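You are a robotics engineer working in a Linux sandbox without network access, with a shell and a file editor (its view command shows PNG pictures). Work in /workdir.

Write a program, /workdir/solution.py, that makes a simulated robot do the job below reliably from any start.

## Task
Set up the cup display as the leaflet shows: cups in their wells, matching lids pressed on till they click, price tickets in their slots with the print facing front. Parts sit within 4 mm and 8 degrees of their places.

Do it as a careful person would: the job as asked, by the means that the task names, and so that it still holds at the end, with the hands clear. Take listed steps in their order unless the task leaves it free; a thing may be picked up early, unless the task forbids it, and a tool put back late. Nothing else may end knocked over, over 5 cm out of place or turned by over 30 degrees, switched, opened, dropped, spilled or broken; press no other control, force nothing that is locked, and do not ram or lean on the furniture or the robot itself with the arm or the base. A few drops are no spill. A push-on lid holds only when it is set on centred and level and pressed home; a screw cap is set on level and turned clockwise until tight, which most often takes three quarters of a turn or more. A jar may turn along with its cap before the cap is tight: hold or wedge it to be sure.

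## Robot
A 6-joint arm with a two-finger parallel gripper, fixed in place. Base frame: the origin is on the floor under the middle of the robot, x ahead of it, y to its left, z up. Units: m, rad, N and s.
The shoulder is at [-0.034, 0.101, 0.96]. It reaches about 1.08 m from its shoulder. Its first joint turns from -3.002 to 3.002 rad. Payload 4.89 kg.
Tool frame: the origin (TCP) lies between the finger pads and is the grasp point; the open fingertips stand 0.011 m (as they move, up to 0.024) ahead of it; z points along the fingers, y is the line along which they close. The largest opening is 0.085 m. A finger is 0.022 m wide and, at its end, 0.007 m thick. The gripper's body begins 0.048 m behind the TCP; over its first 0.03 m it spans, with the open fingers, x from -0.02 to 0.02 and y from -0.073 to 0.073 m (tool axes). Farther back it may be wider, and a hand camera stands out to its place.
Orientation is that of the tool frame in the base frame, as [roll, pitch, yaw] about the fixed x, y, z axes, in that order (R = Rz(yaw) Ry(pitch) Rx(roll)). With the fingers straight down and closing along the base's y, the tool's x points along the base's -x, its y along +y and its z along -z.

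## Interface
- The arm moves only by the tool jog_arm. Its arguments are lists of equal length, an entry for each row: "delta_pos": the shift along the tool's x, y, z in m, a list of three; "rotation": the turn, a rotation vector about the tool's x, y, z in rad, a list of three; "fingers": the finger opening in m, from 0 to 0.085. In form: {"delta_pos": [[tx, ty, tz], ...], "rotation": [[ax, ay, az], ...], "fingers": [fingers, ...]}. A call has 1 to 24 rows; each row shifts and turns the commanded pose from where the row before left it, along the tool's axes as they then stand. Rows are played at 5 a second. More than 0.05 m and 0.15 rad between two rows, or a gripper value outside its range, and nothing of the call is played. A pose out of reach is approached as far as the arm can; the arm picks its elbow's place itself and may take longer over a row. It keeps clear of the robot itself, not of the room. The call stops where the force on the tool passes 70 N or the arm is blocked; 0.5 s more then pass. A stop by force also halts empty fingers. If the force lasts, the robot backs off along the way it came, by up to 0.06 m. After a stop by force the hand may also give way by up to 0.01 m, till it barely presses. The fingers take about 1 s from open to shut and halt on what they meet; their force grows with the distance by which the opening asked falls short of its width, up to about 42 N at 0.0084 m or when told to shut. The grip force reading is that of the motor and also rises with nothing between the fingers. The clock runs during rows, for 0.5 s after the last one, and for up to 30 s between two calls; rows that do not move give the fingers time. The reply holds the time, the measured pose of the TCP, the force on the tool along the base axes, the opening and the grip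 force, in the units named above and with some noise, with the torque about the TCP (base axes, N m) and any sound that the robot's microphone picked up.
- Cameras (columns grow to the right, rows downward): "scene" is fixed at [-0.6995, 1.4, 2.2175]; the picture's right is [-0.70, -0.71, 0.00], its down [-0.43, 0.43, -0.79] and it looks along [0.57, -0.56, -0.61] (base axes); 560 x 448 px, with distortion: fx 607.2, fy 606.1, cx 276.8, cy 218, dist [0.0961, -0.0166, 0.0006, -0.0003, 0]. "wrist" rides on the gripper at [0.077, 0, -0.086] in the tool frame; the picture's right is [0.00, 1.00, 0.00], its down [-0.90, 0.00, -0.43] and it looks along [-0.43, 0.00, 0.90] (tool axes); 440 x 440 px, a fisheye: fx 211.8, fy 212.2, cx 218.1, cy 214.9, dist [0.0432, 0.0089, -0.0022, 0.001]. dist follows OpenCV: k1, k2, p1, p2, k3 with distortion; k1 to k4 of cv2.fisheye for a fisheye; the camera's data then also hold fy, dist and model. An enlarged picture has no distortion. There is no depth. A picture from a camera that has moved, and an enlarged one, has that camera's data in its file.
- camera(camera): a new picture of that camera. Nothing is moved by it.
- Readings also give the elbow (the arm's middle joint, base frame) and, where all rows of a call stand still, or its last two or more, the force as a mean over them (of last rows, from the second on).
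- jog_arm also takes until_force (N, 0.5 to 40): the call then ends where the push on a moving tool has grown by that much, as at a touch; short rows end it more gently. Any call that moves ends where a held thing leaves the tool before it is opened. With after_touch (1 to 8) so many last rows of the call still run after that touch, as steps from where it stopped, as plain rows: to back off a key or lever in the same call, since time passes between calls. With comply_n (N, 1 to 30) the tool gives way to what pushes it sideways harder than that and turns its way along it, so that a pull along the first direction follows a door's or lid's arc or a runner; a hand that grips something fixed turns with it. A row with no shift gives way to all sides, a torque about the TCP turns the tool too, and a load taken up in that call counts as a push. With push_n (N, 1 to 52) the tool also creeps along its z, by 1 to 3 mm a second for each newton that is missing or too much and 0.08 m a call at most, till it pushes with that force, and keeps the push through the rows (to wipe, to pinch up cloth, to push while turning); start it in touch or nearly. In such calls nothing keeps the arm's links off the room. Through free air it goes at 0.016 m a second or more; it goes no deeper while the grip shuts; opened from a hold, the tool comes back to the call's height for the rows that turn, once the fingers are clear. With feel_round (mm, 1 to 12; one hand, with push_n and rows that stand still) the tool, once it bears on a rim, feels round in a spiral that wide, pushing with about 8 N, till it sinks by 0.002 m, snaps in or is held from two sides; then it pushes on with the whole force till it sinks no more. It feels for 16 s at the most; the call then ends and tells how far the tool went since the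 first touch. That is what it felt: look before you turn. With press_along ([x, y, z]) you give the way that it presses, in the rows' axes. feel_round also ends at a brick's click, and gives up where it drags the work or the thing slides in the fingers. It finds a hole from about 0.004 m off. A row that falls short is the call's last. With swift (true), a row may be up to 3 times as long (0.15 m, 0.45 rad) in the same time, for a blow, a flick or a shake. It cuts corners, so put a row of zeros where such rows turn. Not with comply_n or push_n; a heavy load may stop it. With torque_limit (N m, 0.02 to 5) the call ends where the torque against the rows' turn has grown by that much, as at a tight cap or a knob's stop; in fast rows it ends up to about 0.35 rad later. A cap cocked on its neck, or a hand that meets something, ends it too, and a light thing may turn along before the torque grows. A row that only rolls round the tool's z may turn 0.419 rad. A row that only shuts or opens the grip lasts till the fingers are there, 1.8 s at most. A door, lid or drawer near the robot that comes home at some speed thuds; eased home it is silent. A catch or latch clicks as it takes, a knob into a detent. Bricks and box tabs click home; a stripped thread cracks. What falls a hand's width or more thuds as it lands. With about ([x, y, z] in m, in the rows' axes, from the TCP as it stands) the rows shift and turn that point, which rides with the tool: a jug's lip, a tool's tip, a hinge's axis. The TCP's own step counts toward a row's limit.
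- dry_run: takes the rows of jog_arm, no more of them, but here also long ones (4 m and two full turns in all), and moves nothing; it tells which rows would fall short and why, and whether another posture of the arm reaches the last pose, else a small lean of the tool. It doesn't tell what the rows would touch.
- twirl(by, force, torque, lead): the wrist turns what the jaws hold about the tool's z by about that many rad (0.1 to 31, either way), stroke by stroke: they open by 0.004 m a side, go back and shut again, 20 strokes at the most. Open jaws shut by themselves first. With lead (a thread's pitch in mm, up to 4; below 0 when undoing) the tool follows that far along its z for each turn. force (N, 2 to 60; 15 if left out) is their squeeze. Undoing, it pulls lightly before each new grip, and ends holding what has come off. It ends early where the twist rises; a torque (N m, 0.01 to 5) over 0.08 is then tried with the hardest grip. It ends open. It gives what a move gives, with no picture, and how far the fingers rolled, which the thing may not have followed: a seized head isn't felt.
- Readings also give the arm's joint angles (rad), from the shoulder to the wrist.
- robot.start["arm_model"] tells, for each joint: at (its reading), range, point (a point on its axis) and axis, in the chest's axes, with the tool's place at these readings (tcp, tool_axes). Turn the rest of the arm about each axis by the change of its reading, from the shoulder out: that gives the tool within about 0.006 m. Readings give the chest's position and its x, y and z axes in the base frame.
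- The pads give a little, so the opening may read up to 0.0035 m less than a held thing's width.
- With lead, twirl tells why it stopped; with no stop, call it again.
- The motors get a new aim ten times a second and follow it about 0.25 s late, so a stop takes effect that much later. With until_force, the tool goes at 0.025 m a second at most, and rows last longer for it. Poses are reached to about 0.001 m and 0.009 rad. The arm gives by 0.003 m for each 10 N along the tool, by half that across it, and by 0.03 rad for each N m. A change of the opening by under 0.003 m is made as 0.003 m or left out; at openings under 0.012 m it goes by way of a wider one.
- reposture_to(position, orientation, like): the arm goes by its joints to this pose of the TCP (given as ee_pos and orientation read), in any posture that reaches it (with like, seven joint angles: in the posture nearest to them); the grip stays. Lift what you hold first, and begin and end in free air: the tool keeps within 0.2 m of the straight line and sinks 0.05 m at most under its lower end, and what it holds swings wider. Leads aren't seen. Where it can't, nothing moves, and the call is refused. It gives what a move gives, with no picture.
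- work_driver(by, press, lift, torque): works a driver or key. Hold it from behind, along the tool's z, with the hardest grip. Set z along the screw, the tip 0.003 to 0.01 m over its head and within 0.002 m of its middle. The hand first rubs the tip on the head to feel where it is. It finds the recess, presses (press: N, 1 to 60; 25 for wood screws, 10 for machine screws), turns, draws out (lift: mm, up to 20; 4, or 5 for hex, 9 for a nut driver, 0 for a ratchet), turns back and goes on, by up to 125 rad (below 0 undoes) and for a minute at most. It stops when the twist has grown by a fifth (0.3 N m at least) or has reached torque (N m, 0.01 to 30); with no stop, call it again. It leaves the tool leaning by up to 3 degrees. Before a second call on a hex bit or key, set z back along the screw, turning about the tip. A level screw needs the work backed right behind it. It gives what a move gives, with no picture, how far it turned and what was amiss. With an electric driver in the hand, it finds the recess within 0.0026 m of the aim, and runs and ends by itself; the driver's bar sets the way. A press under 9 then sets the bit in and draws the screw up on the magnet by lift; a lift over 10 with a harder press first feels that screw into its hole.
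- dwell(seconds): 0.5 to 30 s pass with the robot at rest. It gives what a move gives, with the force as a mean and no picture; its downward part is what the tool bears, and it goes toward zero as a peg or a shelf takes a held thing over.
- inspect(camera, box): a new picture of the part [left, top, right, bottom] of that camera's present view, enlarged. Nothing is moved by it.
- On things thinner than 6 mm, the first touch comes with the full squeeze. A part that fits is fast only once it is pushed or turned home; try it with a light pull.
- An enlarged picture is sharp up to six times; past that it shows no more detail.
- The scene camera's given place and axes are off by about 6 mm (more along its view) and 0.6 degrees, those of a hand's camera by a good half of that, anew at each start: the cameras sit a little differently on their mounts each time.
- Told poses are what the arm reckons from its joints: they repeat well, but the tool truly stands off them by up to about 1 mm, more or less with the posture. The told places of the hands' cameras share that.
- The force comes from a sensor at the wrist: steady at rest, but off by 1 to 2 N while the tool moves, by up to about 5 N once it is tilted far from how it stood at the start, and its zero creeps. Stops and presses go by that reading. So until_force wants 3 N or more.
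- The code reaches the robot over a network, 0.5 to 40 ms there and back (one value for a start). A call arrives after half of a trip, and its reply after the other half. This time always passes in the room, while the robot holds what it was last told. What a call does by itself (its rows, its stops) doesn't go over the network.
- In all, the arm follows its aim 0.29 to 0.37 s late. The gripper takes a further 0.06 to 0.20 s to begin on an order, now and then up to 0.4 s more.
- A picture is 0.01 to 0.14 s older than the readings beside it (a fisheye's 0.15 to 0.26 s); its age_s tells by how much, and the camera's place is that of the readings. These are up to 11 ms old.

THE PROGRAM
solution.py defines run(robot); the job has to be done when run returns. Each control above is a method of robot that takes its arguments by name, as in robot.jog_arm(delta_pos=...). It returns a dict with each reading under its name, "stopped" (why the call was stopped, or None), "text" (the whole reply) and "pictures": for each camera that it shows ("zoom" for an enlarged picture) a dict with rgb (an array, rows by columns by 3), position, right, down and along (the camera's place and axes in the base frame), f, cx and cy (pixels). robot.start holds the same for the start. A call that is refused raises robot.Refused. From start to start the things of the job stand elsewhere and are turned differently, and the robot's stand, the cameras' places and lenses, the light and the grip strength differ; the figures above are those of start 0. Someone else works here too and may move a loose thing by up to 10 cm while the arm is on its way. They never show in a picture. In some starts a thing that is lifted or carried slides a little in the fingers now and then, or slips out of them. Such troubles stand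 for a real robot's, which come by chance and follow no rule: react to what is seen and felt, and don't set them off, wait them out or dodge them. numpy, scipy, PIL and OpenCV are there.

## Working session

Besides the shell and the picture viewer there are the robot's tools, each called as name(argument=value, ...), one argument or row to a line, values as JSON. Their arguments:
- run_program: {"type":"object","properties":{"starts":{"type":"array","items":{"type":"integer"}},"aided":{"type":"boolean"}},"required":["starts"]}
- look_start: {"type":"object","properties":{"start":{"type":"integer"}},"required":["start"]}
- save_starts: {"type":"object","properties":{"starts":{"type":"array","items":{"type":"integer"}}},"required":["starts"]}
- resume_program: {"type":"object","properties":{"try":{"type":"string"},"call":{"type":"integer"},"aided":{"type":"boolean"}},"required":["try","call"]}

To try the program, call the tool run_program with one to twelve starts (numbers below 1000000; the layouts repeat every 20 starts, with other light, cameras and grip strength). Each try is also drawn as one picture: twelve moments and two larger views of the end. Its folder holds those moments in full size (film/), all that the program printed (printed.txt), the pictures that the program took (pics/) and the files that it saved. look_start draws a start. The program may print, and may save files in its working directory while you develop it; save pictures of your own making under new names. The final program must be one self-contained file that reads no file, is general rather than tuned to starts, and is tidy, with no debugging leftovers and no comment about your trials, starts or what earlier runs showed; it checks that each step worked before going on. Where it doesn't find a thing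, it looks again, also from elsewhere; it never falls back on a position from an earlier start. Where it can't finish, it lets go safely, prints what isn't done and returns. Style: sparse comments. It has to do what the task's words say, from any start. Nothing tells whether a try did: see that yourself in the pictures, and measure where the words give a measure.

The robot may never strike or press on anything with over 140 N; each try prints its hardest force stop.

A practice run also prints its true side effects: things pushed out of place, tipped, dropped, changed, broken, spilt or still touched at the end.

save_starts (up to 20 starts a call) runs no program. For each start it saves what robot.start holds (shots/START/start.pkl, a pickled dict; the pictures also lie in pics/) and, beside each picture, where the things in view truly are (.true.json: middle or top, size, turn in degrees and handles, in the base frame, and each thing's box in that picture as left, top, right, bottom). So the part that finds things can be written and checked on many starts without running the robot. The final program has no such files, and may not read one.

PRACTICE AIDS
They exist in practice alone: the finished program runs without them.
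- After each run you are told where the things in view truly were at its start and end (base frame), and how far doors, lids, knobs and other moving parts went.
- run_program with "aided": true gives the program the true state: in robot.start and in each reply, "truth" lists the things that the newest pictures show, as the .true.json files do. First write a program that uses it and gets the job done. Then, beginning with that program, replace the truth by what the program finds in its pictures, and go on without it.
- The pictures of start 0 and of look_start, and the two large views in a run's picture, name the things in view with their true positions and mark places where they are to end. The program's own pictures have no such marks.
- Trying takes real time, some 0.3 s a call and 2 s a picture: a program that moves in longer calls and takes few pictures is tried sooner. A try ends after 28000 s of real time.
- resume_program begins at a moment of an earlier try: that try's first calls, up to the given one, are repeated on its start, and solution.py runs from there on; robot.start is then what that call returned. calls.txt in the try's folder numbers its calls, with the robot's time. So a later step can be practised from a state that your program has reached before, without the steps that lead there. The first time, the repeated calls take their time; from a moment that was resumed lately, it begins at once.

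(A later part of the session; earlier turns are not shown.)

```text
-90 in_hand [-0.38 -0.   33.41] [-127.3 -127.3    0.1]
  [194 298s] weigh_grip w 0.0022 sup [0.82, 0.81] change [-0.8   0.42  0.55] [0.1 0.3 0. ]
  [198 304s] sink short -0.8 off [ 0.1  -0.36] F [0.6, -0.9, -0.7]
  [201 308s] seated purple ticket True sup 0.88 [ 0.12 -0.12 -0.91] [ 0.5 -0.4 -0.2]
  [204 311s] confirm blue ticket True sup 0.88 [467.54  99.43 753.95] [ 0.1 -0.2  0.1]
  [207 316s] pick blue ticket w 0.0022 f 30 yaw -90 in_hand [ 0.27  0.   34.05] [127.2 127.2   0.1]
  [209 319s] weigh_grip w 0.0022 sup [0.85, 0.77] change [-0.82  0.54  0.37] [-0.1  0.4  0. ]
  [211 322s] sink short -0.6 off [ 0.09 -0.52] F [-0.4, -0.6, -0.2]
  [214 326s] seated blue ticket True sup 0.97 [ 0.12  0.57 -0.72] [ 0.2  0.1 -0. ]
  [217 329s] confirm orange ticket True sup 1.00 [467.28 -31.06 753.92] [ 0.1  0.2 -0.2]
  [220 334s] pick orange ticket w 0.0022 f 30 yaw -90 in_hand [ 0.04 -0.   33.98] [-127.3 -127.3    0.1]
  [222 337s] weigh_grip w 0.0022 sup [0.86, 0.87] change [-0.63  0.53  0.41] [0.3 0.4 0. ]
  [224 340s] sink short -0.8 off [ 0.34 -0.51] F [-0.3, -0.3, -0.7]
  [227 343s] seated orange ticket True sup 1.00 [-0.09  0.11 -0.34] [ 0.2 -0.1 -0. ]
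  [230 347s] confirm green ticket True sup 1.00 [467.48 295.11 753.99] [ 0.   0.1 -0. ]
  [233 352s] pick green ticket w 0.0022 f 30 yaw -90 in_hand [ 0.14  0.   34.11] [127.2 127.2   0.1]
  [235 355s] weigh_grip w 0.0022 sup [0.76, 0.76] change [-0.4   0.64  0.72] [-0.2  0.5  0.1]
  [237 358s] sink short -1.1 off [ 0.1  -0.36] F [-0.5, -0.5, 0.0]
  [240 362s] seated green ticket True sup 0.71 [-0.12 -0.07 -1.1 ] [ 0.6  0.3 -0.5]
  [243 365s] confirm red ticket True sup 1.00 [467.35  34.07 753.91] [0.1 0.1 0. ]
  [246 370s] pick red ticket w 0.0022 f 30 yaw -90 in_hand [ 0.23 -0.   33.79] [-127.2 -127.2    0.2]
  [248 374s] weigh_grip w 0.0022 sup [0.81, 0.83] change [-0.58  0.26  0.47] [ 0.2  0.4 -0. ]
  [250 377s] sink short -0.8 off [-0.06  0.09] F [-0.2, -0.4, 0.6]
  [253 381s] seated red ticket True sup 0.92 [-0.12  0.73 -0.84] [ 0.2 -0.3  0.1]
  [256 384s] confirm yellow ticket True sup 0.89 [467.32 164.83 753.91] [ 0.  -0.1  0. ]
  [259 389s] pick yellow ticket w 0.0022 f 30 yaw -90 in_hand [-0.03 -0.   33.39] [127.2 127.2   0.1]
  [261 392s] weigh_grip w 0.0022 sup [0.86, 0.86] change [-0.49  0.59  0.35] [ 0.4  0.5 -0. ]
  [265 397s] sink short -0.5 off [-0.05 -0.07] F [0.6, -0.6, -0.6]
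  [268 401s] seated yellow ticket True sup 1.00 [ 0.05  0.46 -0.45] [ 0.1 -0.2  0.1]
The display is set up.
cpu 6.7 s

start 6: the program ran to its end; ended at 792 s after 556 calls; force stops 0; side effects: none; picture: runs/009_start6/film.png
truly, at the start (base frame, m): yellow cup middle [0.655, 0.39, 0.749], turned -90.0 degrees; red cup middle [0.57, 0.307, 0.752], turned -90.0 degrees; green cup middle [0.754, 0.321, 0.754], turned -56.0 degrees; orange cup middle [0.561, 0.378, 0.757], turned -9.0 degrees; blue cup middle [0.74, 0.39, 0.76], turned -90.0 degrees; purple cup middle [0.655, 0.307, 0.762], turned -90.0 degrees; yellow price ticket middle [0.567, 0.065, 0.752], turned -90.0 degrees; red price ticket middle [0.567, -0.066, 0.752], turned -90.0 degrees; green price ticket middle [0.567, 0.195, 0.752], turned -90.0 degrees; orange price ticket middle [0.567, -0.131, 0.752], turned -90.0 degrees; blue price ticket middle [0.567, -0.001, 0.752], turned -90.0 degrees; purple price ticket middle [0.567, 0.13, 0.752], turned -90.0 degrees; yellow lid middle [0.565, -0.328, 0.737], turned -90.0 degrees; red lid middle [0.739, -0.328, 0.737], turned -90.0 degrees; green lid middle [0.652, -0.243, 0.737], turned -90.0 degrees; orange lid middle [0.739, -0.243, 0.737], turned -90.0 degrees
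truly, at the end (base frame, m): yellow cup middle [0.72, 0.194, 0.771], turned -90.0 degrees; red cup middle [0.72, 0.125, 0.774], turned -90.0 degrees; green cup middle [0.72, 0.057, 0.776], turned -55.0 degrees; orange cup middle [0.721, -0.009, 0.779], turned -8.0 degrees; blue cup middle [0.722, -0.078, 0.782], turned -91.0 degrees; purple cup middle [0.722, -0.146, 0.784], turned -90.0 degrees; yellow price ticket middle [0.651, 0.197, 0.76], turned -92.0 degrees; red price ticket middle [0.652, 0.125, 0.76], turned -91.0 degrees; green price ticket middle [0.651, 0.063, 0.76], turned -90.0 degrees; orange price ticket middle [0.649, -0.006, 0.76], turned -89.0 degrees; blue price ticket middle [0.652, -0.104, 0.765], turned -90.0 degrees; purple price ticket middle [0.652, -0.148, 0.755], turned -90.0 degrees; yellow lid middle [0.72, 0.194, 0.787], turned -90.0 degrees; red lid middle [0.72, 0.125, 0.792], turned -79.0 degrees; green lid middle [0.72, 0.057, 0.797], turned -90.0 degrees; orange lid middle [0.721, -0.009, 0.803], turned -149.0 degrees
0. ]
  [463 663s] sink short 9.2 off [-0.22 -0.73] F [0.0, -0.4, 0.6]
  [465 664s] weigh_grip w 0.0021 sup [0.82, 0.82] change [ 0.19 -0.05  0.1 ] [0.  0.1 0. ]
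  [469 669s] sink short 9.2 off [ 0.53 -0.24] F [0.4, -0.5, 0.5]
  [471 670s] weigh_grip w 0.0021 sup [0.85, 0.85] change [0.39 0.33 1.17] [-0.1 -0.2  0.1]
  [475 675s] sink short 9.6 off [ 0.65 -0.05] F [0.0, 0.1, 0.4]
  [477 676s] weigh_grip w 0.0021 sup [0.83, 0.83] change [-0.26 -0.25  0.36] [ 0.1  0.  -0. ]
  [479 678s] sink short 9.1 off [0.34 0.37] F [0.2, -0.5, 0.5]
  [481 680s] weigh_grip w 0.0021 sup [0.85, 0.85] change [-0.12  0.04  0.17] [ 0.1 -0.   0. ]
  [483 682s] sink short 8.8 off [0.28 0.45] F [0.1, 0.1, 0.5]
  [485 684s] weigh_grip w 0.0021 sup [0.85, 0.83] change [ 0.17 -0.01 -0.07] [ 0. -0.  0.]
  [487 686s] sink short 9.1 off [0.07 0.  ] F [-0.1, -0.3, 0.7]
  [489 687s] weigh_grip w 0.0021 sup [0.86, 0.86] change [-0.12 -0.01  0.06] [0. 0. 0.]
  [491 690s] sink short 9.0 off [0.16 0.43] F [0.3, -0.3, 0.7]
  [493 691s] weigh_grip w 0.0021 sup [0.87, 0.88] change [ 0.03 -0.21 -0.17] [ 0. -0.  0.]
  [495 694s] sink short 9.2 off [-0.04  0.35] F [0.1, 0.1, 0.4]
  [497 695s] weigh_grip w 0.0021 sup [0.87, 0.87] change [-0.15  0.19  0.  ] [ 0. -0.  0.]
  [499 698s] sink short 9.1 off [0.25 0.36] F [0.2, -0.1, 0.5]
red ticket: it does not go in
  [506 710s] confirm red ticket False sup 0.47 [650.68 132.64 774.01] [0.1 2.4 1.1]
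red ticket: it was not found
  [534 754s] confirm yellow ticket True sup 1.00 [566.63  63.49 753.14] [ 0.  -0.1  0.1]
  [537 760s] pick yellow ticket w 0.0021 f 34 yaw -90 in_hand [ 0.39  0.   33.86] [-127.2 -127.2    0.2]
   ! 538 761.4 [0.5849, 0.0947, 0.8659] stopped in row 5: the held thing left the tool; the commanded pose is now the measured one None
yellow ticket: the way was cut short: stopped in row 5: the held thing left the tool; the commanded pose is now the measured one
  [544 772s] confirm yellow ticket False sup 0.19 [585.52  94.95 832.04] [-0.1 -0.1 -0.4]
  [544 772s] confirm yellow ticket True sup 0.91 [565.24  63.27 753.14] [ 0.1  4.7 -0.3]
  [546 774s] confirm yellow ticket True sup 1.00 [566.24  63.3  752.88] [ 0.1  0.2 -0.6]
  [549 780s] pick yellow ticket w 0.0021 f 34 yaw -90 in_hand [ 0.37  0.   33.12] [-127.2 -127.2    0.2]
  [551 783s] weigh_grip w 0.0021 sup [0.9, 0.9] change [-0.52 -0.4   0.05] [-0.2  0.   0. ]
yellow ticket: the stand has moved
Not done: yellow ticket, red ticket, green ticket, orange ticket, blue ticket
cpu 14.1 s

start 7: the program ran to its end; ended at 417 s after 279 calls; force stops 0; side effects: none; picture: runs/009_start7/film.png
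truly, at the start (base frame, m): yellow cup middle [0.7, 0.402, 0.749], turned -145.0 degrees; red cup middle [0.62, 0.307, 0.752], turned -90.0 degrees; green cup middle [0.79, 0.307, 0.754], turned -90.0 degrees; orange cup middle [0.62, 0.39, 0.757], turned -90.0 degrees; blue cup middle [0.79, 0.39, 0.76], turned -90.0 degrees; purple cup middle [0.691, 0.304, 0.762], turned 12.0 degrees; yellow price ticket middle [0.617, 0.065, 0.752], turned -90.0 degrees; red price ticket middle [0.617, -0.066, 0.752], turned -90.0 degrees; green price ticket middle [0.617, 0.195, 0.752], turned -90.0 degrees; orange price ticket middle [0.617, -0.131, 0.752], turned -90.0 degrees; blue price ticket middle [0.617, -0.001, 0.752], turned -90.0 degrees; purple price ticket middle [0.617, 0.13, 0.752], turned -90.0 degrees; yellow lid middle [0.615, -0.328, 0.737], turned -90.0 degrees; red lid middle [0.789, -0.328, 0.737], turned -90.0 degrees; green lid middle [0.702, -0.243, 0.737], turned -90.0 degrees; orange lid middle [0.789, -0.243, 0.737], turned -90.0 degrees
truly, at the end (base frame, m): yellow cup middle [0.77, 0.201, 0.771], turned -144.0 degrees; red cup middle [0.771, 0.133, 0.774], turned -90.0 degrees; green cup middle [0.77, 0.066, 0.776], turned -89.0 degrees; orange cup middle [0.772, -0.001, 0.779], turned -90.0 degrees; blue cup middle [0.772, -0.069, 0.782], turned -89.0 degrees; purple cup middle [0.773, -0.139, 0.784], turned 13.0 degrees; yellow price ticket middle [0.701, 0.201, 0.755], turned -90.0 degrees; red price ticket middle [0.701, 0.134, 0.755], turned -90.0 degrees; green price ticket middle [0.701, 0.067, 0.755], turned -90.0 degrees; orange price ticket middle [0.701, -0.001, 0.755], turned -90.0 degrees; blue price ticket middle [0.701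, -0.07, 0.755], turned -90.0 degrees; purple price ticket middle [0.701, -0.137, 0.755], turned -90.0 degrees; yellow lid middle [0.77, 0.201, 0.787], turned -90.0 degrees; red lid middle [0.771, 0.133, 0.792], turned -70.0 degrees; green lid middle [0.77, 0.066, 0.797], turned -89.0 degrees; orange lid middle [0.772, -0.001, 0.803], turned -150.0 degrees
]
  [198 305s] sink short -1.0 off [ 0.57 -0.78] F [-0.1, -0.2, 0.4]
  [201 308s] seated purple ticket True sup 1.00 [ 0.03 -0.04 -0.55] [ 0.3 -0.2  0.2]
  [204 312s] confirm blue ticket True sup 1.00 [617.44  -0.57 754.1 ] [0.  0.  0.1]
  [207 317s] pick blue ticket w 0.0021 f 33 yaw -90 in_hand [ 0.03 -0.   32.9 ] [-127.3 -127.3    0.1]
  [209 320s] weigh_grip w 0.0021 sup [0.79, 0.8] change [ 0.42 -0.2   0.84] [ 0.3  0.4 -0. ]
  [211 323s] sink short -0.8 off [-0.02 -0.2 ] F [-0.3, 0.2, 0.9]
  [214 327s] seated blue ticket True sup 1.00 [ 0.36 -0.01 -0.23] [ 0.1 -0.2 -0.2]
  [217 330s] confirm orange ticket True sup 1.00 [ 617.53 -131.23  754.18] [ 0. -0. -0.]
  [220 335s] pick orange ticket w 0.0021 f 34 yaw -90 in_hand [ 0.04  0.   34.12] [-127.1 -127.1    0.3]
  [222 338s] weigh_grip w 0.0021 sup [0.82, 0.83] change [-0.21  0.12  0.53] [-0.   0.3  0. ]
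  [224 342s] sink short -0.7 off [0.06 0.21] F [-0.4, 0.0, 0.2]
  [227 345s] seated orange ticket True sup 1.00 [-0.07  0.69 -0.57] [ 0.1 -0.   0.3]
  [230 349s] confirm green ticket True sup 1.00 [617.32 195.68 754.08] [ 0.  -0.1  0.2]
  [233 354s] pick green ticket w 0.0021 f 33 yaw -90 in_hand [-0.52 -0.   34.22] [-127.3 -127.3    0.1]
  [235 357s] weigh_grip w 0.0021 sup [0.82, 0.79] change [-0.69 -0.05  0.61] [0.2 0.3 0. ]
  [239 363s] sink short -1.0 off [-0.44  0.17] F [-0.2, 0.3, 0.9]
  [242 366s] seated green ticket True sup 0.92 [ 0.02  0.65 -0.41] [-0.  -0.1 -0.1]
  [245 369s] confirm red ticket True sup 1.00 [617.52 -65.42 754.  ] [ 0.1 -0.1  0.1]
  [249 375s] pick red ticket w 0.0021 f 34 yaw -90 in_hand [-0.08 -0.   33.7 ] [127.2 127.2   0.1]
  [251 378s] weigh_grip w 0.0021 sup [0.8, 0.82] change [-0.45 -0.03  0.56] [ 0.2  0.2 -0. ]
  [253 382s] sink short -0.4 off [ 0.06 -0.24] F [0.1, -0.2, 0.9]
  [256 385s] seated red ticket True sup 1.00 [ 0.05  0.04 -0.41] [ 0.2 -0.3  0.3]
  [259 389s] confirm yellow ticket True sup 1.00 [617.42  64.98 754.01] [ 0.1  0.  -0. ]
  [262 394s] pick yellow ticket w 0.0021 f 34 yaw -90 in_hand [-0.12 -0.   33.59] [-127.3 -127.3    0.1]
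  [264 397s] weigh_grip w 0.0021 sup [0.86, 0.85] change [-0.78  0.01  0.21] [0.1 0.3 0. ]
  [268 402s] sink short 7.1 off [0.63 0.04] F [0.1, 0.3, 0.3]
  [270 403s] weigh_grip w 0.0021 sup [0.85, 0.85] change [0.3  0.13 0.02] [-0.   0.1  0.1]
  [274 408s] sink short -0.3 off [ 0.1  -0.56] F [0.5, 0.0, 1.3]
  [277 412s] seated yellow ticket True sup 1.00 [-0.01 -0.27 -0.18] [ 0.2 -0.2  0.3]
The display is set up.
cpu 6.7 s

start 8: the program ran to its end; ended at 725 s after 496 calls; force stops 1, the hardest at 70 N; side effects: none; picture: runs/009_start8/film.png
truly, at the start (base frame, m): yellow cup middle [0.605, 0.44, 0.749], turned -90.0 degrees; red cup middle [0.52, 0.357, 0.752], turned -90.0 degrees; green cup middle [0.69, 0.357, 0.754], turned -90.0 degrees; orange cup middle [0.52, 0.44, 0.757], turned -90.0 degrees; blue cup middle [0.69, 0.44, 0.76], turned -90.0 degrees; purple cup middle [0.605, 0.357, 0.762], turned -90.0 degrees; yellow price ticket middle [0.517, 0.115, 0.752], turned -90.0 degrees; red price ticket middle [0.517, -0.016, 0.752], turned -90.0 degrees; green price ticket middle [0.517, 0.245, 0.752], turned -90.0 degrees; orange price ticket middle [0.517, -0.081, 0.752], turned -90.0 degrees; blue price ticket middle [0.517, 0.049, 0.752], turned -90.0 degrees; purple price ticket middle [0.517, 0.18, 0.752], turned -90.0 degrees; yellow lid middle [0.515, -0.278, 0.737], turned -90.0 degrees; red lid middle [0.689, -0.278, 0.737], turned -90.0 degrees; green lid middle [0.602, -0.193, 0.737], turned -90.0 degrees; orange lid middle [0.689, -0.193, 0.737], turned -90.0 degrees
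truly, at the end (base frame, m): yellow cup middle [0.666, 0.245, 0.771], turned -90.0 degrees; red cup middle [0.666, 0.177, 0.774], turned -90.0 degrees; green cup middle [0.666, 0.109, 0.776], turned -90.0 degrees; orange cup middle [0.666, 0.041, 0.779], turned -90.0 degrees; blue cup middle [0.666, -0.026, 0.782], turned -69.0 degrees; purple cup middle [0.665, -0.094, 0.784], turned -77.0 degrees; yellow price ticket middle [0.601, 0.252, 0.765], turned -90.0 degrees; red price ticket middle [0.561, 0.181, 0.733], turned -90.0 degrees; green price ticket middle [0.599, 0.115, 0.765], turned -90.0 degrees; orange price ticket middle [0.6, 0.024, 0.765], turned -90.0 degrees; blue price ticket middle [0.604, -0.067, 0.748], turned -89.0 degrees; purple price ticket middle [0.609, -0.126, 0.748], turned -91.0 degrees; yellow lid middle [0.666, 0.245, 0.787], turned -91.0 degrees; red lid middle [0.666, 0.177, 0.792], turned -70.0 degrees; green lid middle [0.666, 0.109, 0.797], turned -90.0 degrees; orange lid middle [0.666, 0.041, 0.803], turned -150.0 degrees
.81 -0.31  0.45] [-0.7  0.1  0. ]
green ticket: the stand has moved
  [390 564s] confirm green ticket True sup 0.52 [600.39 114.99 781.55] [ 0.2 -0.1  0.2]
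  [397 573s] confirm green ticket False sup 0.44 [599.7  113.85 781.55] [ 0.2  2.3 -0.2]
  [401 578s] search green ticket [603.41 116.39 754.82] [0.  0.  2.1]
  [403 582s] confirm green ticket False sup 0.39 [602.29 116.09 754.82] [ 0.  -0.3  0.3]
  [408 589s] search green ticket [603.45 116.06 754.82] [0.  0.  1.3]
  [410 593s] confirm green ticket False sup 0.30 [602.34 115.77 754.82] [-0.   0.6 -0.2]
  [415 600s] search green ticket [603.49 116.34 754.83] [0. 0. 3.]
  [417 604s] confirm green ticket False sup 0.38 [602.23 116.04 754.83] [-0.   0.3  0.3]
  [422 611s] search green ticket [603.83 116.05 754.83] [0.  0.  2.8]
green ticket: it could not be taken
  [426 616s] confirm red ticket True sup 1.00 [516.7  -15.9  754.65] [ 0.  -0.1  0.1]
  [429 621s] pick red ticket w 0.0019 f 18 yaw -90 in_hand [-0.1  -0.   33.55] [-127.2 -127.2    0.2]
  [431 625s] weigh_grip w 0.0019 sup [0.8, 0.82] change [-0.08 -0.28  0.62] [-0.1  0.   0. ]
red ticket: the stand has moved
  [437 636s] confirm red ticket False sup 0.45 [599.82 182.32 781.04] [ 0.1 -0.3  0.9]
red ticket: it was not found
  [465 680s] confirm yellow ticket True sup 1.00 [516.52 114.78 754.63] [ 0.   0.2 -0.2]
  [468 685s] pick yellow ticket w 0.0019 f 17 yaw -90 in_hand [ 0.38 -0.   33.87] [-127.2 -127.2    0.2]
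  [470 688s] weigh_grip w 0.0019 sup [0.88, 0.88] change [-0.7  -0.55  0.27] [-0.2  0.6 -0. ]
yellow ticket: the stand has moved
  [476 699s] confirm yellow ticket False sup 0.44 [599.46 250.27 780.85] [ 0.4 -0.9 -0.6]
  [476 699s] confirm yellow ticket True sup 0.67 [593.33 245.04 754.78] [ 0.   1.5 -0.4]
  [478 701s] confirm yellow ticket True sup 0.61 [593.31 245.11 754.77] [ 0.   1.8 -0.5]
  [481 706s] pick yellow ticket w 0.0026 f 18 yaw -90 in_hand [ 0.48 -0.   34.02] [-127.1 -127.1    0.3]
  [483 708s] weigh_grip w 0.0019 sup [0.7, 0.79] change [-0.38 -1.28 -2.14] [ 0.8 -0.1 -0.1]
  [485 711s] sink short 9.1 off [ 0.37 -0.29] F [0.9, -0.3, 1.8]
  [487 712s] weigh_grip w 0.0019 sup [0.95, 0.95] change [ 0.28  0.77 -0.16] [-0.4  0.1  0. ]
  [489 715s] sink short 9.2 off [ 0.05 -0.43] F [0.3, -1.3, 1.3]
  [491 716s] weigh_grip w 0.0019 sup [0.83, 0.83] change [ 0.12 -0.12  0.02] [-0.2  0.1 -0. ]
yellow ticket: the stand has moved
Not done: yellow ticket, red ticket, green ticket, orange ticket, blue ticket, purple ticket
cpu 13.1 s

start 9: the program ran to its end; ended at 917 s after 558 calls; force stops 0; side effects: none; picture: runs/009_start9/film.png
truly, at the start (base frame, m): yellow cup middle [0.655, 0.49, 0.749], turned -90.0 degrees; red cup middle [0.569, 0.388, 0.752], turned -157.0 degrees; green cup middle [0.74, 0.407, 0.754], turned -90.0 degrees; orange cup middle [0.58, 0.508, 0.757], turned -117.0 degrees; blue cup middle [0.74, 0.49, 0.76], turned -90.0 degrees; purple cup middle [0.655, 0.407, 0.762], turned -90.0 degrees; yellow price ticket middle [0.567, 0.165, 0.752], turned -90.0 degrees; red price ticket middle [0.567, 0.034, 0.752], turned -90.0 degrees; green price ticket middle [0.567, 0.295, 0.752], turned -90.0 degrees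; orange price ticket middle [0.567, -0.031, 0.752], turned -90.0 degrees; blue price ticket middle [0.567, 0.099, 0.752], turned -90.0 degrees; purple price ticket middle [0.567, 0.23, 0.752], turned -90.0 degrees; yellow lid middle [0.582, -0.241, 0.737], turned 166.0 degrees; red lid middle [0.739, -0.228, 0.737], turned -90.0 degrees; green lid middle [0.652, -0.143, 0.737], turned -90.0 degrees; orange lid middle [0.739, -0.143, 0.737], turned -90.0 degrees
truly, at the end (base frame, m): yellow cup middle [0.72, 0.3, 0.771], turned -61.0 degrees; red cup middle [0.719, 0.232, 0.774], turned 123.0 degrees; green cup middle [0.719, 0.163, 0.776], turned -91.0 degrees; orange cup middle [0.717, 0.096, 0.779], turned -116.0 degrees; blue cup middle [0.717, 0.028, 0.782], turned -90.0 degrees; purple cup middle [0.717, -0.039, 0.784], turned -91.0 degrees; yellow price ticket middle [0.567, 0.164, 0.752], turned -90.0 degrees; red price ticket middle [0.651, 0.232, 0.755], turned -91.0 degrees; green price ticket middle [0.647, 0.151, 0.748], turned -100.0 degrees; orange price ticket middle [0.662, 0.094, 0.748], turned -89.0 degrees; blue price ticket middle [0.642, 0.019, 0.748], turned -78.0 degrees; purple price ticket middle [0.625, 0.019, 0.75], turned -85.0 degrees; yellow lid middle [0.72, 0.3, 0.787], turned 166.0 degrees; red lid middle [0.719, 0.232, 0.792], turned -80.0 degrees; green lid middle [0.719, 0.163, 0.797], turned -90.0 degrees; orange lid middle [0.717, 0.096, 0.803], turned -150.0 degrees
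8s] sink short 9.2 off [-0.01 -0.15] F [0.5, -0.2, 1.7]
  [361 530s] weigh_grip w 0.0020 sup [0.8, 0.8] change [-0.1   0.08 -0.02] [ 0.1  0.1 -0. ]
  [365 534s] sink short 9.1 off [0.13 0.45] F [0.2, -0.6, 1.1]
  [367 536s] weigh_grip w 0.0020 sup [0.79, 0.79] change [ 0.28 -0.13  0.02] [ 0.1 -0.2 -0. ]
  [369 538s] sink short 8.8 off [ 0.1  -0.17] F [0.3, -0.8, 1.2]
  [371 540s] weigh_grip w 0.0020 sup [0.79, 0.79] change [-0.19 -0.19  0.41] [ 0.1  0.1 -0. ]
  [373 542s] sink short 8.5 off [ 0.11 -0.17] F [0.9, -0.7, 1.5]
  [375 543s] weigh_grip w 0.0020 sup [0.8, 0.8] change [-0.15  0.1  -0.14] [-0.   0.1 -0. ]
  [379 548s] sink short 8.8 off [-0.19 -0.72] F [0.2, -0.1, 1.6]
  [381 550s] weigh_grip w 0.0020 sup [0.79, 0.79] change [ 0.17  0.17 -0.3 ] [-0.1 -0.  -0. ]
  [383 552s] sink short 8.9 off [-0.24  0.11] F [0.5, -0.3, 1.7]
  [385 553s] weigh_grip w 0.0020 sup [0.82, 0.82] change [0.01 0.04 0.25] [ 0.   0.1 -0. ]
  [387 556s] sink short 7.8 off [-0.3  -0.34] F [-0.3, -0.6, 0.9]
  [389 557s] weigh_grip w 0.0020 sup [0.79, 0.79] change [-0.13 -0.15 -0.02] [ 0.2  0.  -0. ]
  [393 562s] sink short 8.8 off [ 0.26 -0.69] F [0.5, -0.4, 1.1]
  [395 563s] weigh_grip w 0.0020 sup [0.83, 0.66] change [ 0.18  0.38 -0.25] [-0.1  0.  -0. ]
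  [397 566s] sink short 8.6 off [0.23 0.26] F [0.1, -0.5, 1.6]
orange ticket: it does not go in
  [405 581s] confirm orange ticket False sup 0.18 [649.45  95.45 775.11] [ 0.3  0.3 -0. ]
orange ticket: it was not found
  [433 644s] confirm green ticket True sup 1.00 [566.74 294.16 753.72] [0.  0.  0.1]
  [436 650s] pick green ticket w 0.0020 f 32 yaw -90 in_hand [ 0.29  0.   34.38] [127.2 127.2   0.1]
  [438 653s] weigh_grip w 0.0020 sup [0.81, 0.81] change [-0.3  -0.2   0.74] [-0.1  0.1 -0. ]
green ticket: the stand has moved
  [444 665s] confirm green ticket False sup 0.42 [650.17 164.08 780.17] [ 0.1 -0.  -1.1]
green ticket: it was not found
  [472 729s] confirm red ticket True sup 1.00 [566.74  33.13 753.62] [0.  0.1 0. ]
  [475 735s] pick red ticket w 0.0020 f 32 yaw -90 in_hand [ 0.26  0.   33.68] [127.2 127.2   0.1]
  [477 738s] weigh_grip w 0.0020 sup [0.79, 0.79] change [ 0.01 -0.01  0.35] [-0.2  0.2 -0. ]
red ticket: the stand has moved
  [483 750s] confirm red ticket False sup 0.65 [649.67 234.2  780.13] [ 0.1  0.9 -0.6]
red ticket: it was not found
yellow ticket: it was not found
yellow ticket: it was not found
Not done: yellow ticket, red ticket, green ticket, orange ticket, blue ticket, purple ticket
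cpu 108.1 s

start 10: the program ran to its end; ended at 599 s after 386 calls; force stops 0; side effects: none; picture: runs/009_start10/film.png
truly, at the start (base frame, m): yellow cup middle [0.545, 0.33, 0.749], turned -72.0 degrees; red cup middle [0.47, 0.257, 0.752], turned -90.0 degrees; green cup middle [0.64, 0.257, 0.754], turned -90.0 degrees; orange cup middle [0.47, 0.34, 0.757], turned -90.0 degrees; blue cup middle [0.64, 0.34, 0.76], turned -90.0 degrees; purple cup middle [0.555, 0.257, 0.762], turned -90.0 degrees; yellow price ticket middle [0.467, 0.015, 0.752], turned -90.0 degrees; red price ticket middle [0.467, -0.116, 0.752], turned -90.0 degrees; green price ticket middle [0.467, 0.145, 0.752], turned -90.0 degrees; orange price ticket middle [0.467, -0.181, 0.752], turned -90.0 degrees; blue price ticket middle [0.467, -0.051, 0.752], turned -90.0 degrees; purple price ticket middle [0.467, 0.08, 0.752], turned -90.0 degrees; yellow lid middle [0.465, -0.378, 0.737], turned -90.0 degrees; red lid middle [0.639, -0.378, 0.737], turned -90.0 degrees; green lid middle [0.552, -0.293, 0.737], turned -90.0 degrees; orange lid middle [0.639, -0.293, 0.737], turned -90.0 degrees
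truly, at the end (base frame, m): yellow cup middle [0.622, 0.153, 0.771], turned -73.0 degrees; red cup middle [0.622, 0.084, 0.774], turned -90.0 degrees; green cup middle [0.622, 0.016, 0.776], turned -90.0 degrees; orange cup middle [0.623, -0.051, 0.779], turned -90.0 degrees; blue cup middle [0.621, -0.119, 0.782], turned -90.0 degrees; purple cup middle [0.621, -0.188, 0.784], turned -90.0 degrees; yellow price ticket middle [0.552, 0.152, 0.755], turned -90.0 degrees; red price ticket middle [0.552, 0.083, 0.755], turned -90.0 degrees; green price ticket middle [0.55, 0.015, 0.759], turned -89.0 degrees; orange price ticket middle [0.552, -0.051, 0.755], turned -90.0 degrees; blue price ticket middle [0.552, -0.119, 0.755], turned -90.0 degrees; purple price ticket middle [0.551, -0.187, 0.755], turned -90.0 degrees; yellow lid middle [0.622, 0.153, 0.787], turned -90.0 degrees; red lid middle [0.622, 0.084, 0.792], turned -80.0 degrees; green lid middle [0.622, 0.016, 0.797], turned -90.0 degrees; orange lid middle [0.623, -0.051, 0.803], turned -150.0 degrees
  [314 476s] confirm green ticket False sup 0.39 [551.53  17.58 756.54] [0.1 0.4 3.9]
  [317 482s] search green ticket [555.11  17.4  753.38] [0.  0.  0.3]
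  [319 486s] confirm green ticket True sup 0.65 [553.92  16.03 753.4 ] [-0.   2.5  0.3]
  [322 491s] pick green ticket w 0.0019 f 32 yaw -90 in_hand [-0.21  0.   33.29] [127.2 127.2   0.3]
  [324 492s] weigh_grip w 0.0019 sup [0.35, 0.45] change [ 0.42  0.06 -2.28] [-2.1  0.4  0.1]
green ticket: the stand has moved
  [330 504s] confirm red ticket True sup 1.00 [ 467.24 -115.41  753.16] [0.1 0.2 0. ]
  [333 509s] pick red ticket w 0.0019 f 32 yaw -90 in_hand [ 0.47  0.   34.23] [-127.1 -127.1    0.4]
  [335 513s] weigh_grip w 0.0019 sup [0.96, 0.89] change [-0.73  0.79  0.7 ] [ 0.2  1.  -0. ]
red ticket: the stand has moved
  [341 524s] confirm red ticket False sup 0.60 [552.05  82.95 780.71] [ 1.3  0.3 -0.5]
  [343 528s] search red ticket [555.13  85.25 753.39] [ 0.   0.  -0.3]
  [345 532s] confirm red ticket True sup 0.65 [554.61  83.6  753.4 ] [ 0.  -1.1 -0.1]
  [348 537s] pick red ticket w 0.0019 f 32 yaw -90 in_hand [ 0.27  0.   33.89] [-127.1 -127.1    0.3]
  [350 538s] weigh_grip w 0.0019 sup [0.73, 0.56] change [ 0.21  0.59 -0.08] [ 0.3  0.8 -0. ]
red ticket: the stand has moved
  [358 551s] search yellow ticket [467.04  15.37 753.35] [-0.  -0.  -0.3]
  [360 556s] confirm yellow ticket True sup 1.00 [467.13  14.82 753.27] [0.  0.2 0. ]
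  [363 561s] pick yellow ticket w 0.0019 f 32 yaw -90 in_hand [ 0.25 -0.   33.63] [127.2 127.2   0.1]
   ! 364 562.4 [0.484, 0.0414, 0.866] stopped in row 5: the held thing left the tool; the commanded pose is now the measured one None
yellow ticket: the way was cut short: stopped in row 5: the held thing left the tool; the commanded pose is now the measured one
  [370 574s] confirm yellow ticket False sup 0.29 [482.42  41.56 832.38] [-0.2  1.6  0.1]
  [370 574s] confirm yellow ticket True sup 0.91 [465.45  14.74 753.23] [0.  4.4 0.1]
  [372 575s] confirm yellow ticket True sup 0.73 [465.77  14.57 753.11] [0.1 4.9 0.1]
  [375 580s] pick yellow ticket w 0.0019 f 32 yaw -90 in_hand [-0.22 -0.   33.69] [-127.2 -127.2    0.1]
  [377 584s] weigh_grip w 0.0019 sup [0.95, 0.95] change [-0.32  0.23  0.49] [ 0.4  0.2 -0.1]
  [379 587s] sink short -0.9 off [ 0.25 -0.27] F [0.6, 0.2, 1.3]
  [382 591s] seated yellow ticket False sup 0.58 [-0.37 -0.01 -0.04] [ 0.   0.2 -0.1]
yellow ticket: it does not sit in its place
Not done: yellow ticket, red ticket, green ticket
cpu 9.4 s

start 11: the program ran to its end; ended at 494 s after 323 calls; force stops 0; side effects: none; picture: runs/009_start11/film.png
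truly, at the start (base frame, m): yellow cup middle [0.705, 0.49, 0.749], turned -90.0 degrees; red cup middle [0.637, 0.407, 0.752], turned -27.0 degrees; green cup middle [0.79, 0.407, 0.754], turned -90.0 degrees; orange cup middle [0.62, 0.49, 0.757], turned -90.0 degrees; blue cup middle [0.79, 0.49, 0.76], turned -90.0 degrees; purple cup middle [0.705, 0.407, 0.762], turned -90.0 degrees; yellow price ticket middle [0.617, 0.165, 0.752], turned -90.0 degrees; red price ticket middle [0.617, 0.034, 0.752], turned -90.0 degrees; green price ticket middle [0.617, 0.295, 0.752], turned -90.0 degrees; orange price ticket middle [0.617, -0.031, 0.752], turned -90.0 degrees; blue price ticket middle [0.617, 0.099, 0.752], turned -90.0 degrees; purple price ticket middle [0.617, 0.23, 0.752], turned -90.0 degrees; yellow lid middle [0.597, -0.247, 0.737], turned 138.0 degrees; red lid middle [0.789, -0.228, 0.737], turned -90.0 degrees; green lid middle [0.702, -0.143, 0.737], turned -90.0 degrees; orange lid middle [0.789, -0.143, 0.737], turned -90.0 degrees
truly, at the end (base frame, m): yellow cup middle [0.771, 0.302, 0.771], turned -90.0 degrees; red cup middle [0.771, 0.234, 0.774], turned -26.0 degrees; green cup middle [0.771, 0.165, 0.776], turned -90.0 degrees; orange cup middle [0.771, 0.098, 0.779], turned -88.0 degrees; blue cup middle [0.771, 0.031, 0.782], turned -90.0 degrees; purple cup middle [0.772, -0.037, 0.784], turned -90.0 degrees; yellow price ticket middle [0.703, 0.302, 0.76], turned -92.0 degrees; red price ticket middle [0.701, 0.235, 0.76], turned -90.0 degrees; green price ticket middle [0.701, 0.166, 0.76], turned -90.0 degrees; orange price ticket middle [0.701, 0.099, 0.76], turned -89.0 degrees; blue price ticket middle [0.701, 0.031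, 0.755], turned -90.0 degrees; purple price ticket middle [0.701, -0.038, 0.76], turned -89.0 degrees; yellow lid middle [0.771, 0.302, 0.787], turned 168.0 degrees; red lid middle [0.771, 0.234, 0.792], turned -71.0 degrees; green lid middle [0.771, 0.165, 0.797], turned -90.0 degrees; orange lid middle [0.771, 0.098, 0.803], turned -147.0 degrees
in_hand [-0.48 -0.   33.81] [127.3 127.3   0. ]
  [223 349s] weigh_grip w 0.0020 sup [0.35, 0.67] change [-10.63   0.85  15.93] [-0.6 -7.4  0.1]
  [227 355s] sink short -2.8 off [ 0.17 -0.9 ] F [0.7, 0.4, 0.6]
  [230 359s] seated orange ticket False sup 0.44 [ 0.29 -0.06  0.  ] [ 0.   1.  -0.7]
orange ticket: it does not sit in its place
  [235 369s] confirm orange ticket False sup 0.43 [702.37  97.15 757.03] [ 0.   0.9 -0.7]
  [235 369s] confirm orange ticket True sup 0.65 [704.43  95.9  754.23] [-0.   0.   0.3]
  [238 374s] pick orange ticket w 0.0020 f 23 yaw -90 in_hand [-0.14  0.   33.56] [-127.2 -127.2    0.1]
  [240 375s] weigh_grip w 0.0020 sup [0.57, 0.7] change [-3.72  0.47  7.99] [-0.5  2.6  0.1]
  [242 379s] sink short 0.6 off [-0.28  0.32] F [0.8, 0.5, 1.8]
  [245 382s] seated orange ticket True sup 0.82 [ 0.21 -1.17  0.98] [0.  0.  0.4]
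  [248 386s] confirm green ticket True sup 0.86 [618.15 295.29 753.94] [ 0.  -0.3  0.4]
  [251 392s] pick green ticket w 0.0020 f 22 yaw -90 in_hand [-0.01  0.   33.95] [-127.3 -127.3    0. ]
  [253 395s] weigh_grip w 0.0020 sup [0.56, 0.7] change [-3.83  0.42  7.87] [-0.5  1.5  0.1]
  [257 400s] sink short 2.3 off [-0.61 -0.18] F [0.5, 0.7, 1.5]
  [260 404s] seated green ticket True sup 0.70 [-0.24 -1.35  0.98] [ 0.   0.2 -0.4]
  [263 408s] confirm red ticket True sup 0.94 [618.17  34.09 753.86] [0.1 0.2 0.1]
  [266 413s] pick red ticket w 0.0020 f 23 yaw -90 in_hand [-0.01 -0.   34.24] [-127.3 -127.3    0.1]
  [268 416s] weigh_grip w 0.0020 sup [0.6, 0.73] change [-3.61  0.34  7.22] [-0.4  1.6  0.1]
  [270 420s] sink short 3.3 off [-0.56 -0.16] F [0.8, 0.6, 1.5]
  [272 421s] weigh_grip w 0.0020 sup [0.87, 0.86] change [0.07 0.61 0.1 ] [ 0.4 -0.   0. ]
  [275 426s] sink short 2.8 off [0.75 0.11] F [0.5, 0.4, 1.3]
  [278 429s] seated red ticket True sup 0.71 [ 0.39 -0.83  0.59] [0.  0.  0.1]
  [280 431s] confirm yellow ticket True sup 1.00 [618.04 164.42 753.87] [0.1 0.  0.1]
  [283 436s] pick yellow ticket w 0.0020 f 22 yaw -90 in_hand [-0.28 -0.   33.23] [-127.3 -127.3    0.1]
  [285 439s] weigh_grip w 0.0020 sup [0.57, 0.73] change [-3.93  0.56  8.51] [-0.5  2.1  0.1]
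  [289 445s] sink short 2.0 off [1.31 0.16] F [0.2, 0.6, 1.6]
  [292 448s] seated yellow ticket False sup 0.68 [0.8  0.6  1.12] [-0.8 -0.2  0.4]
yellow ticket: it does not sit in its place
  [296 456s] confirm yellow ticket False sup 0.61 [702.79 300.15 757.18] [ 0.  -1.1  0.6]
yellow ticket: it was not found
Not done: yellow ticket
cpu 8.5 s

start 12: the program ran to its end; ended at 448 s after 281 calls; force stops 0; side effects: none; picture: runs/009_start12/film.png
truly, at the start (base frame, m): yellow cup middle [0.555, 0.39, 0.749], turned -90.0 degrees; red cup middle [0.47, 0.307, 0.752], turned -90.0 degrees; green cup middle [0.64, 0.307, 0.754], turned -90.0 degrees; orange cup middle [0.47, 0.39, 0.757], turned -90.0 degrees; blue cup middle [0.64, 0.39, 0.76], turned -90.0 degrees; purple cup middle [0.555, 0.307, 0.762], turned -90.0 degrees; yellow price ticket middle [0.467, 0.065, 0.752], turned -90.0 degrees; red price ticket middle [0.467, -0.066, 0.752], turned -90.0 degrees; green price ticket middle [0.467, 0.195, 0.752], turned -90.0 degrees; orange price ticket middle [0.467, -0.131, 0.752], turned -90.0 degrees; blue price ticket middle [0.467, -0.001, 0.752], turned -90.0 degrees; purple price ticket middle [0.467, 0.13, 0.752], turned -90.0 degrees; yellow lid middle [0.479, -0.341, 0.737], turned -34.0 degrees; red lid middle [0.639, -0.328, 0.737], turned -90.0 degrees; green lid middle [0.538, -0.247, 0.737], turned 5.0 degrees; orange lid middle [0.639, -0.243, 0.737], turned -90.0 degrees
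truly, at the end (base frame, m): yellow cup middle [0.62, 0.201, 0.771], turned -90.0 degrees; red cup middle [0.62, 0.133, 0.774], turned -89.0 degrees; green cup middle [0.62, 0.065, 0.776], turned -90.0 degrees; orange cup middle [0.621, -0.002, 0.779], turned -90.0 degrees; blue cup middle [0.621, -0.069, 0.782], turned -90.0 degrees; purple cup middle [0.621, -0.138, 0.784], turned -88.0 degrees; yellow price ticket middle [0.551, 0.202, 0.755], turned -90.0 degrees; red price ticket middle [0.551, 0.134, 0.755], turned -90.0 degrees; green price ticket middle [0.551, 0.066, 0.755], turned -90.0 degrees; orange price ticket middle [0.551, -0.001, 0.755], turned -90.0 degrees; blue price ticket middle [0.551, -0.069, 0.755], turned -90.0 degrees; purple price ticket middle [0.551, -0.137, 0.755], turned -90.0 degrees; yellow lid middle [0.62, 0.201, 0.787], turned -34.0 degrees; red lid middle [0.62, 0.133, 0.792], turned -79.0 degrees; green lid middle [0.62, 0.065, 0.797], turned 5.0 degrees; orange lid middle [0.621, -0.002, 0.803], turned -147.0 degrees
[-0.1  0.2  0. ]
  [205 332s] sink short -1.1 off [0.55 0.17] F [1.6, -0.9, 0.6]
  [208 335s] seated blue ticket True sup 0.91 [ 0.5   0.75 -0.63] [ 0.  -0.1  0.2]
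  [211 339s] confirm orange ticket True sup 0.89 [ 467.3  -130.85  753.28] [0.  0.1 0.1]
  [214 344s] pick orange ticket w 0.0022 f 27 yaw -90 in_hand [ 0.42  0.   33.62] [-127.2 -127.2    0.2]
  [216 347s] weigh_grip w 0.0022 sup [0.74, 0.74] change [-0.71  0.18  0.53] [-0.   0.3 -0. ]
  [218 351s] sink short -0.8 off [-0.01  0.64] F [0.9, -0.3, 0.4]
  [221 355s] seated orange ticket True sup 1.00 [ 0.27  0.94 -0.5 ] [-0.   0.   0.1]
  [224 358s] confirm green ticket True sup 1.00 [467.22 195.62 753.36] [0.  0.  0.2]
  [227 364s] pick green ticket w 0.0022 f 27 yaw -90 in_hand [ 0.32  0.   34.14] [-127.3 -127.3    0.1]
  [229 367s] weigh_grip w 0.0022 sup [0.73, 0.75] change [-0.45  0.58  0.59] [-0.1  0.4  0. ]
  [233 373s] sink short -0.8 off [-0.4   0.11] F [1.4, 0.2, 0.6]
  [236 377s] seated green ticket True sup 0.92 [ 0.05  0.58 -0.35] [ 0.   0.3 -0.2]
  [239 381s] confirm red ticket True sup 1.00 [467.32 -65.73 753.29] [0.1 0.1 0.1]
  [242 386s] pick red ticket w 0.0022 f 27 yaw -90 in_hand [ 0.38 -0.   33.61] [-127.2 -127.2    0.1]
  [244 390s] weigh_grip w 0.0022 sup [0.74, 0.75] change [-0.35  0.17  0.77] [ 0.2  0.3 -0. ]
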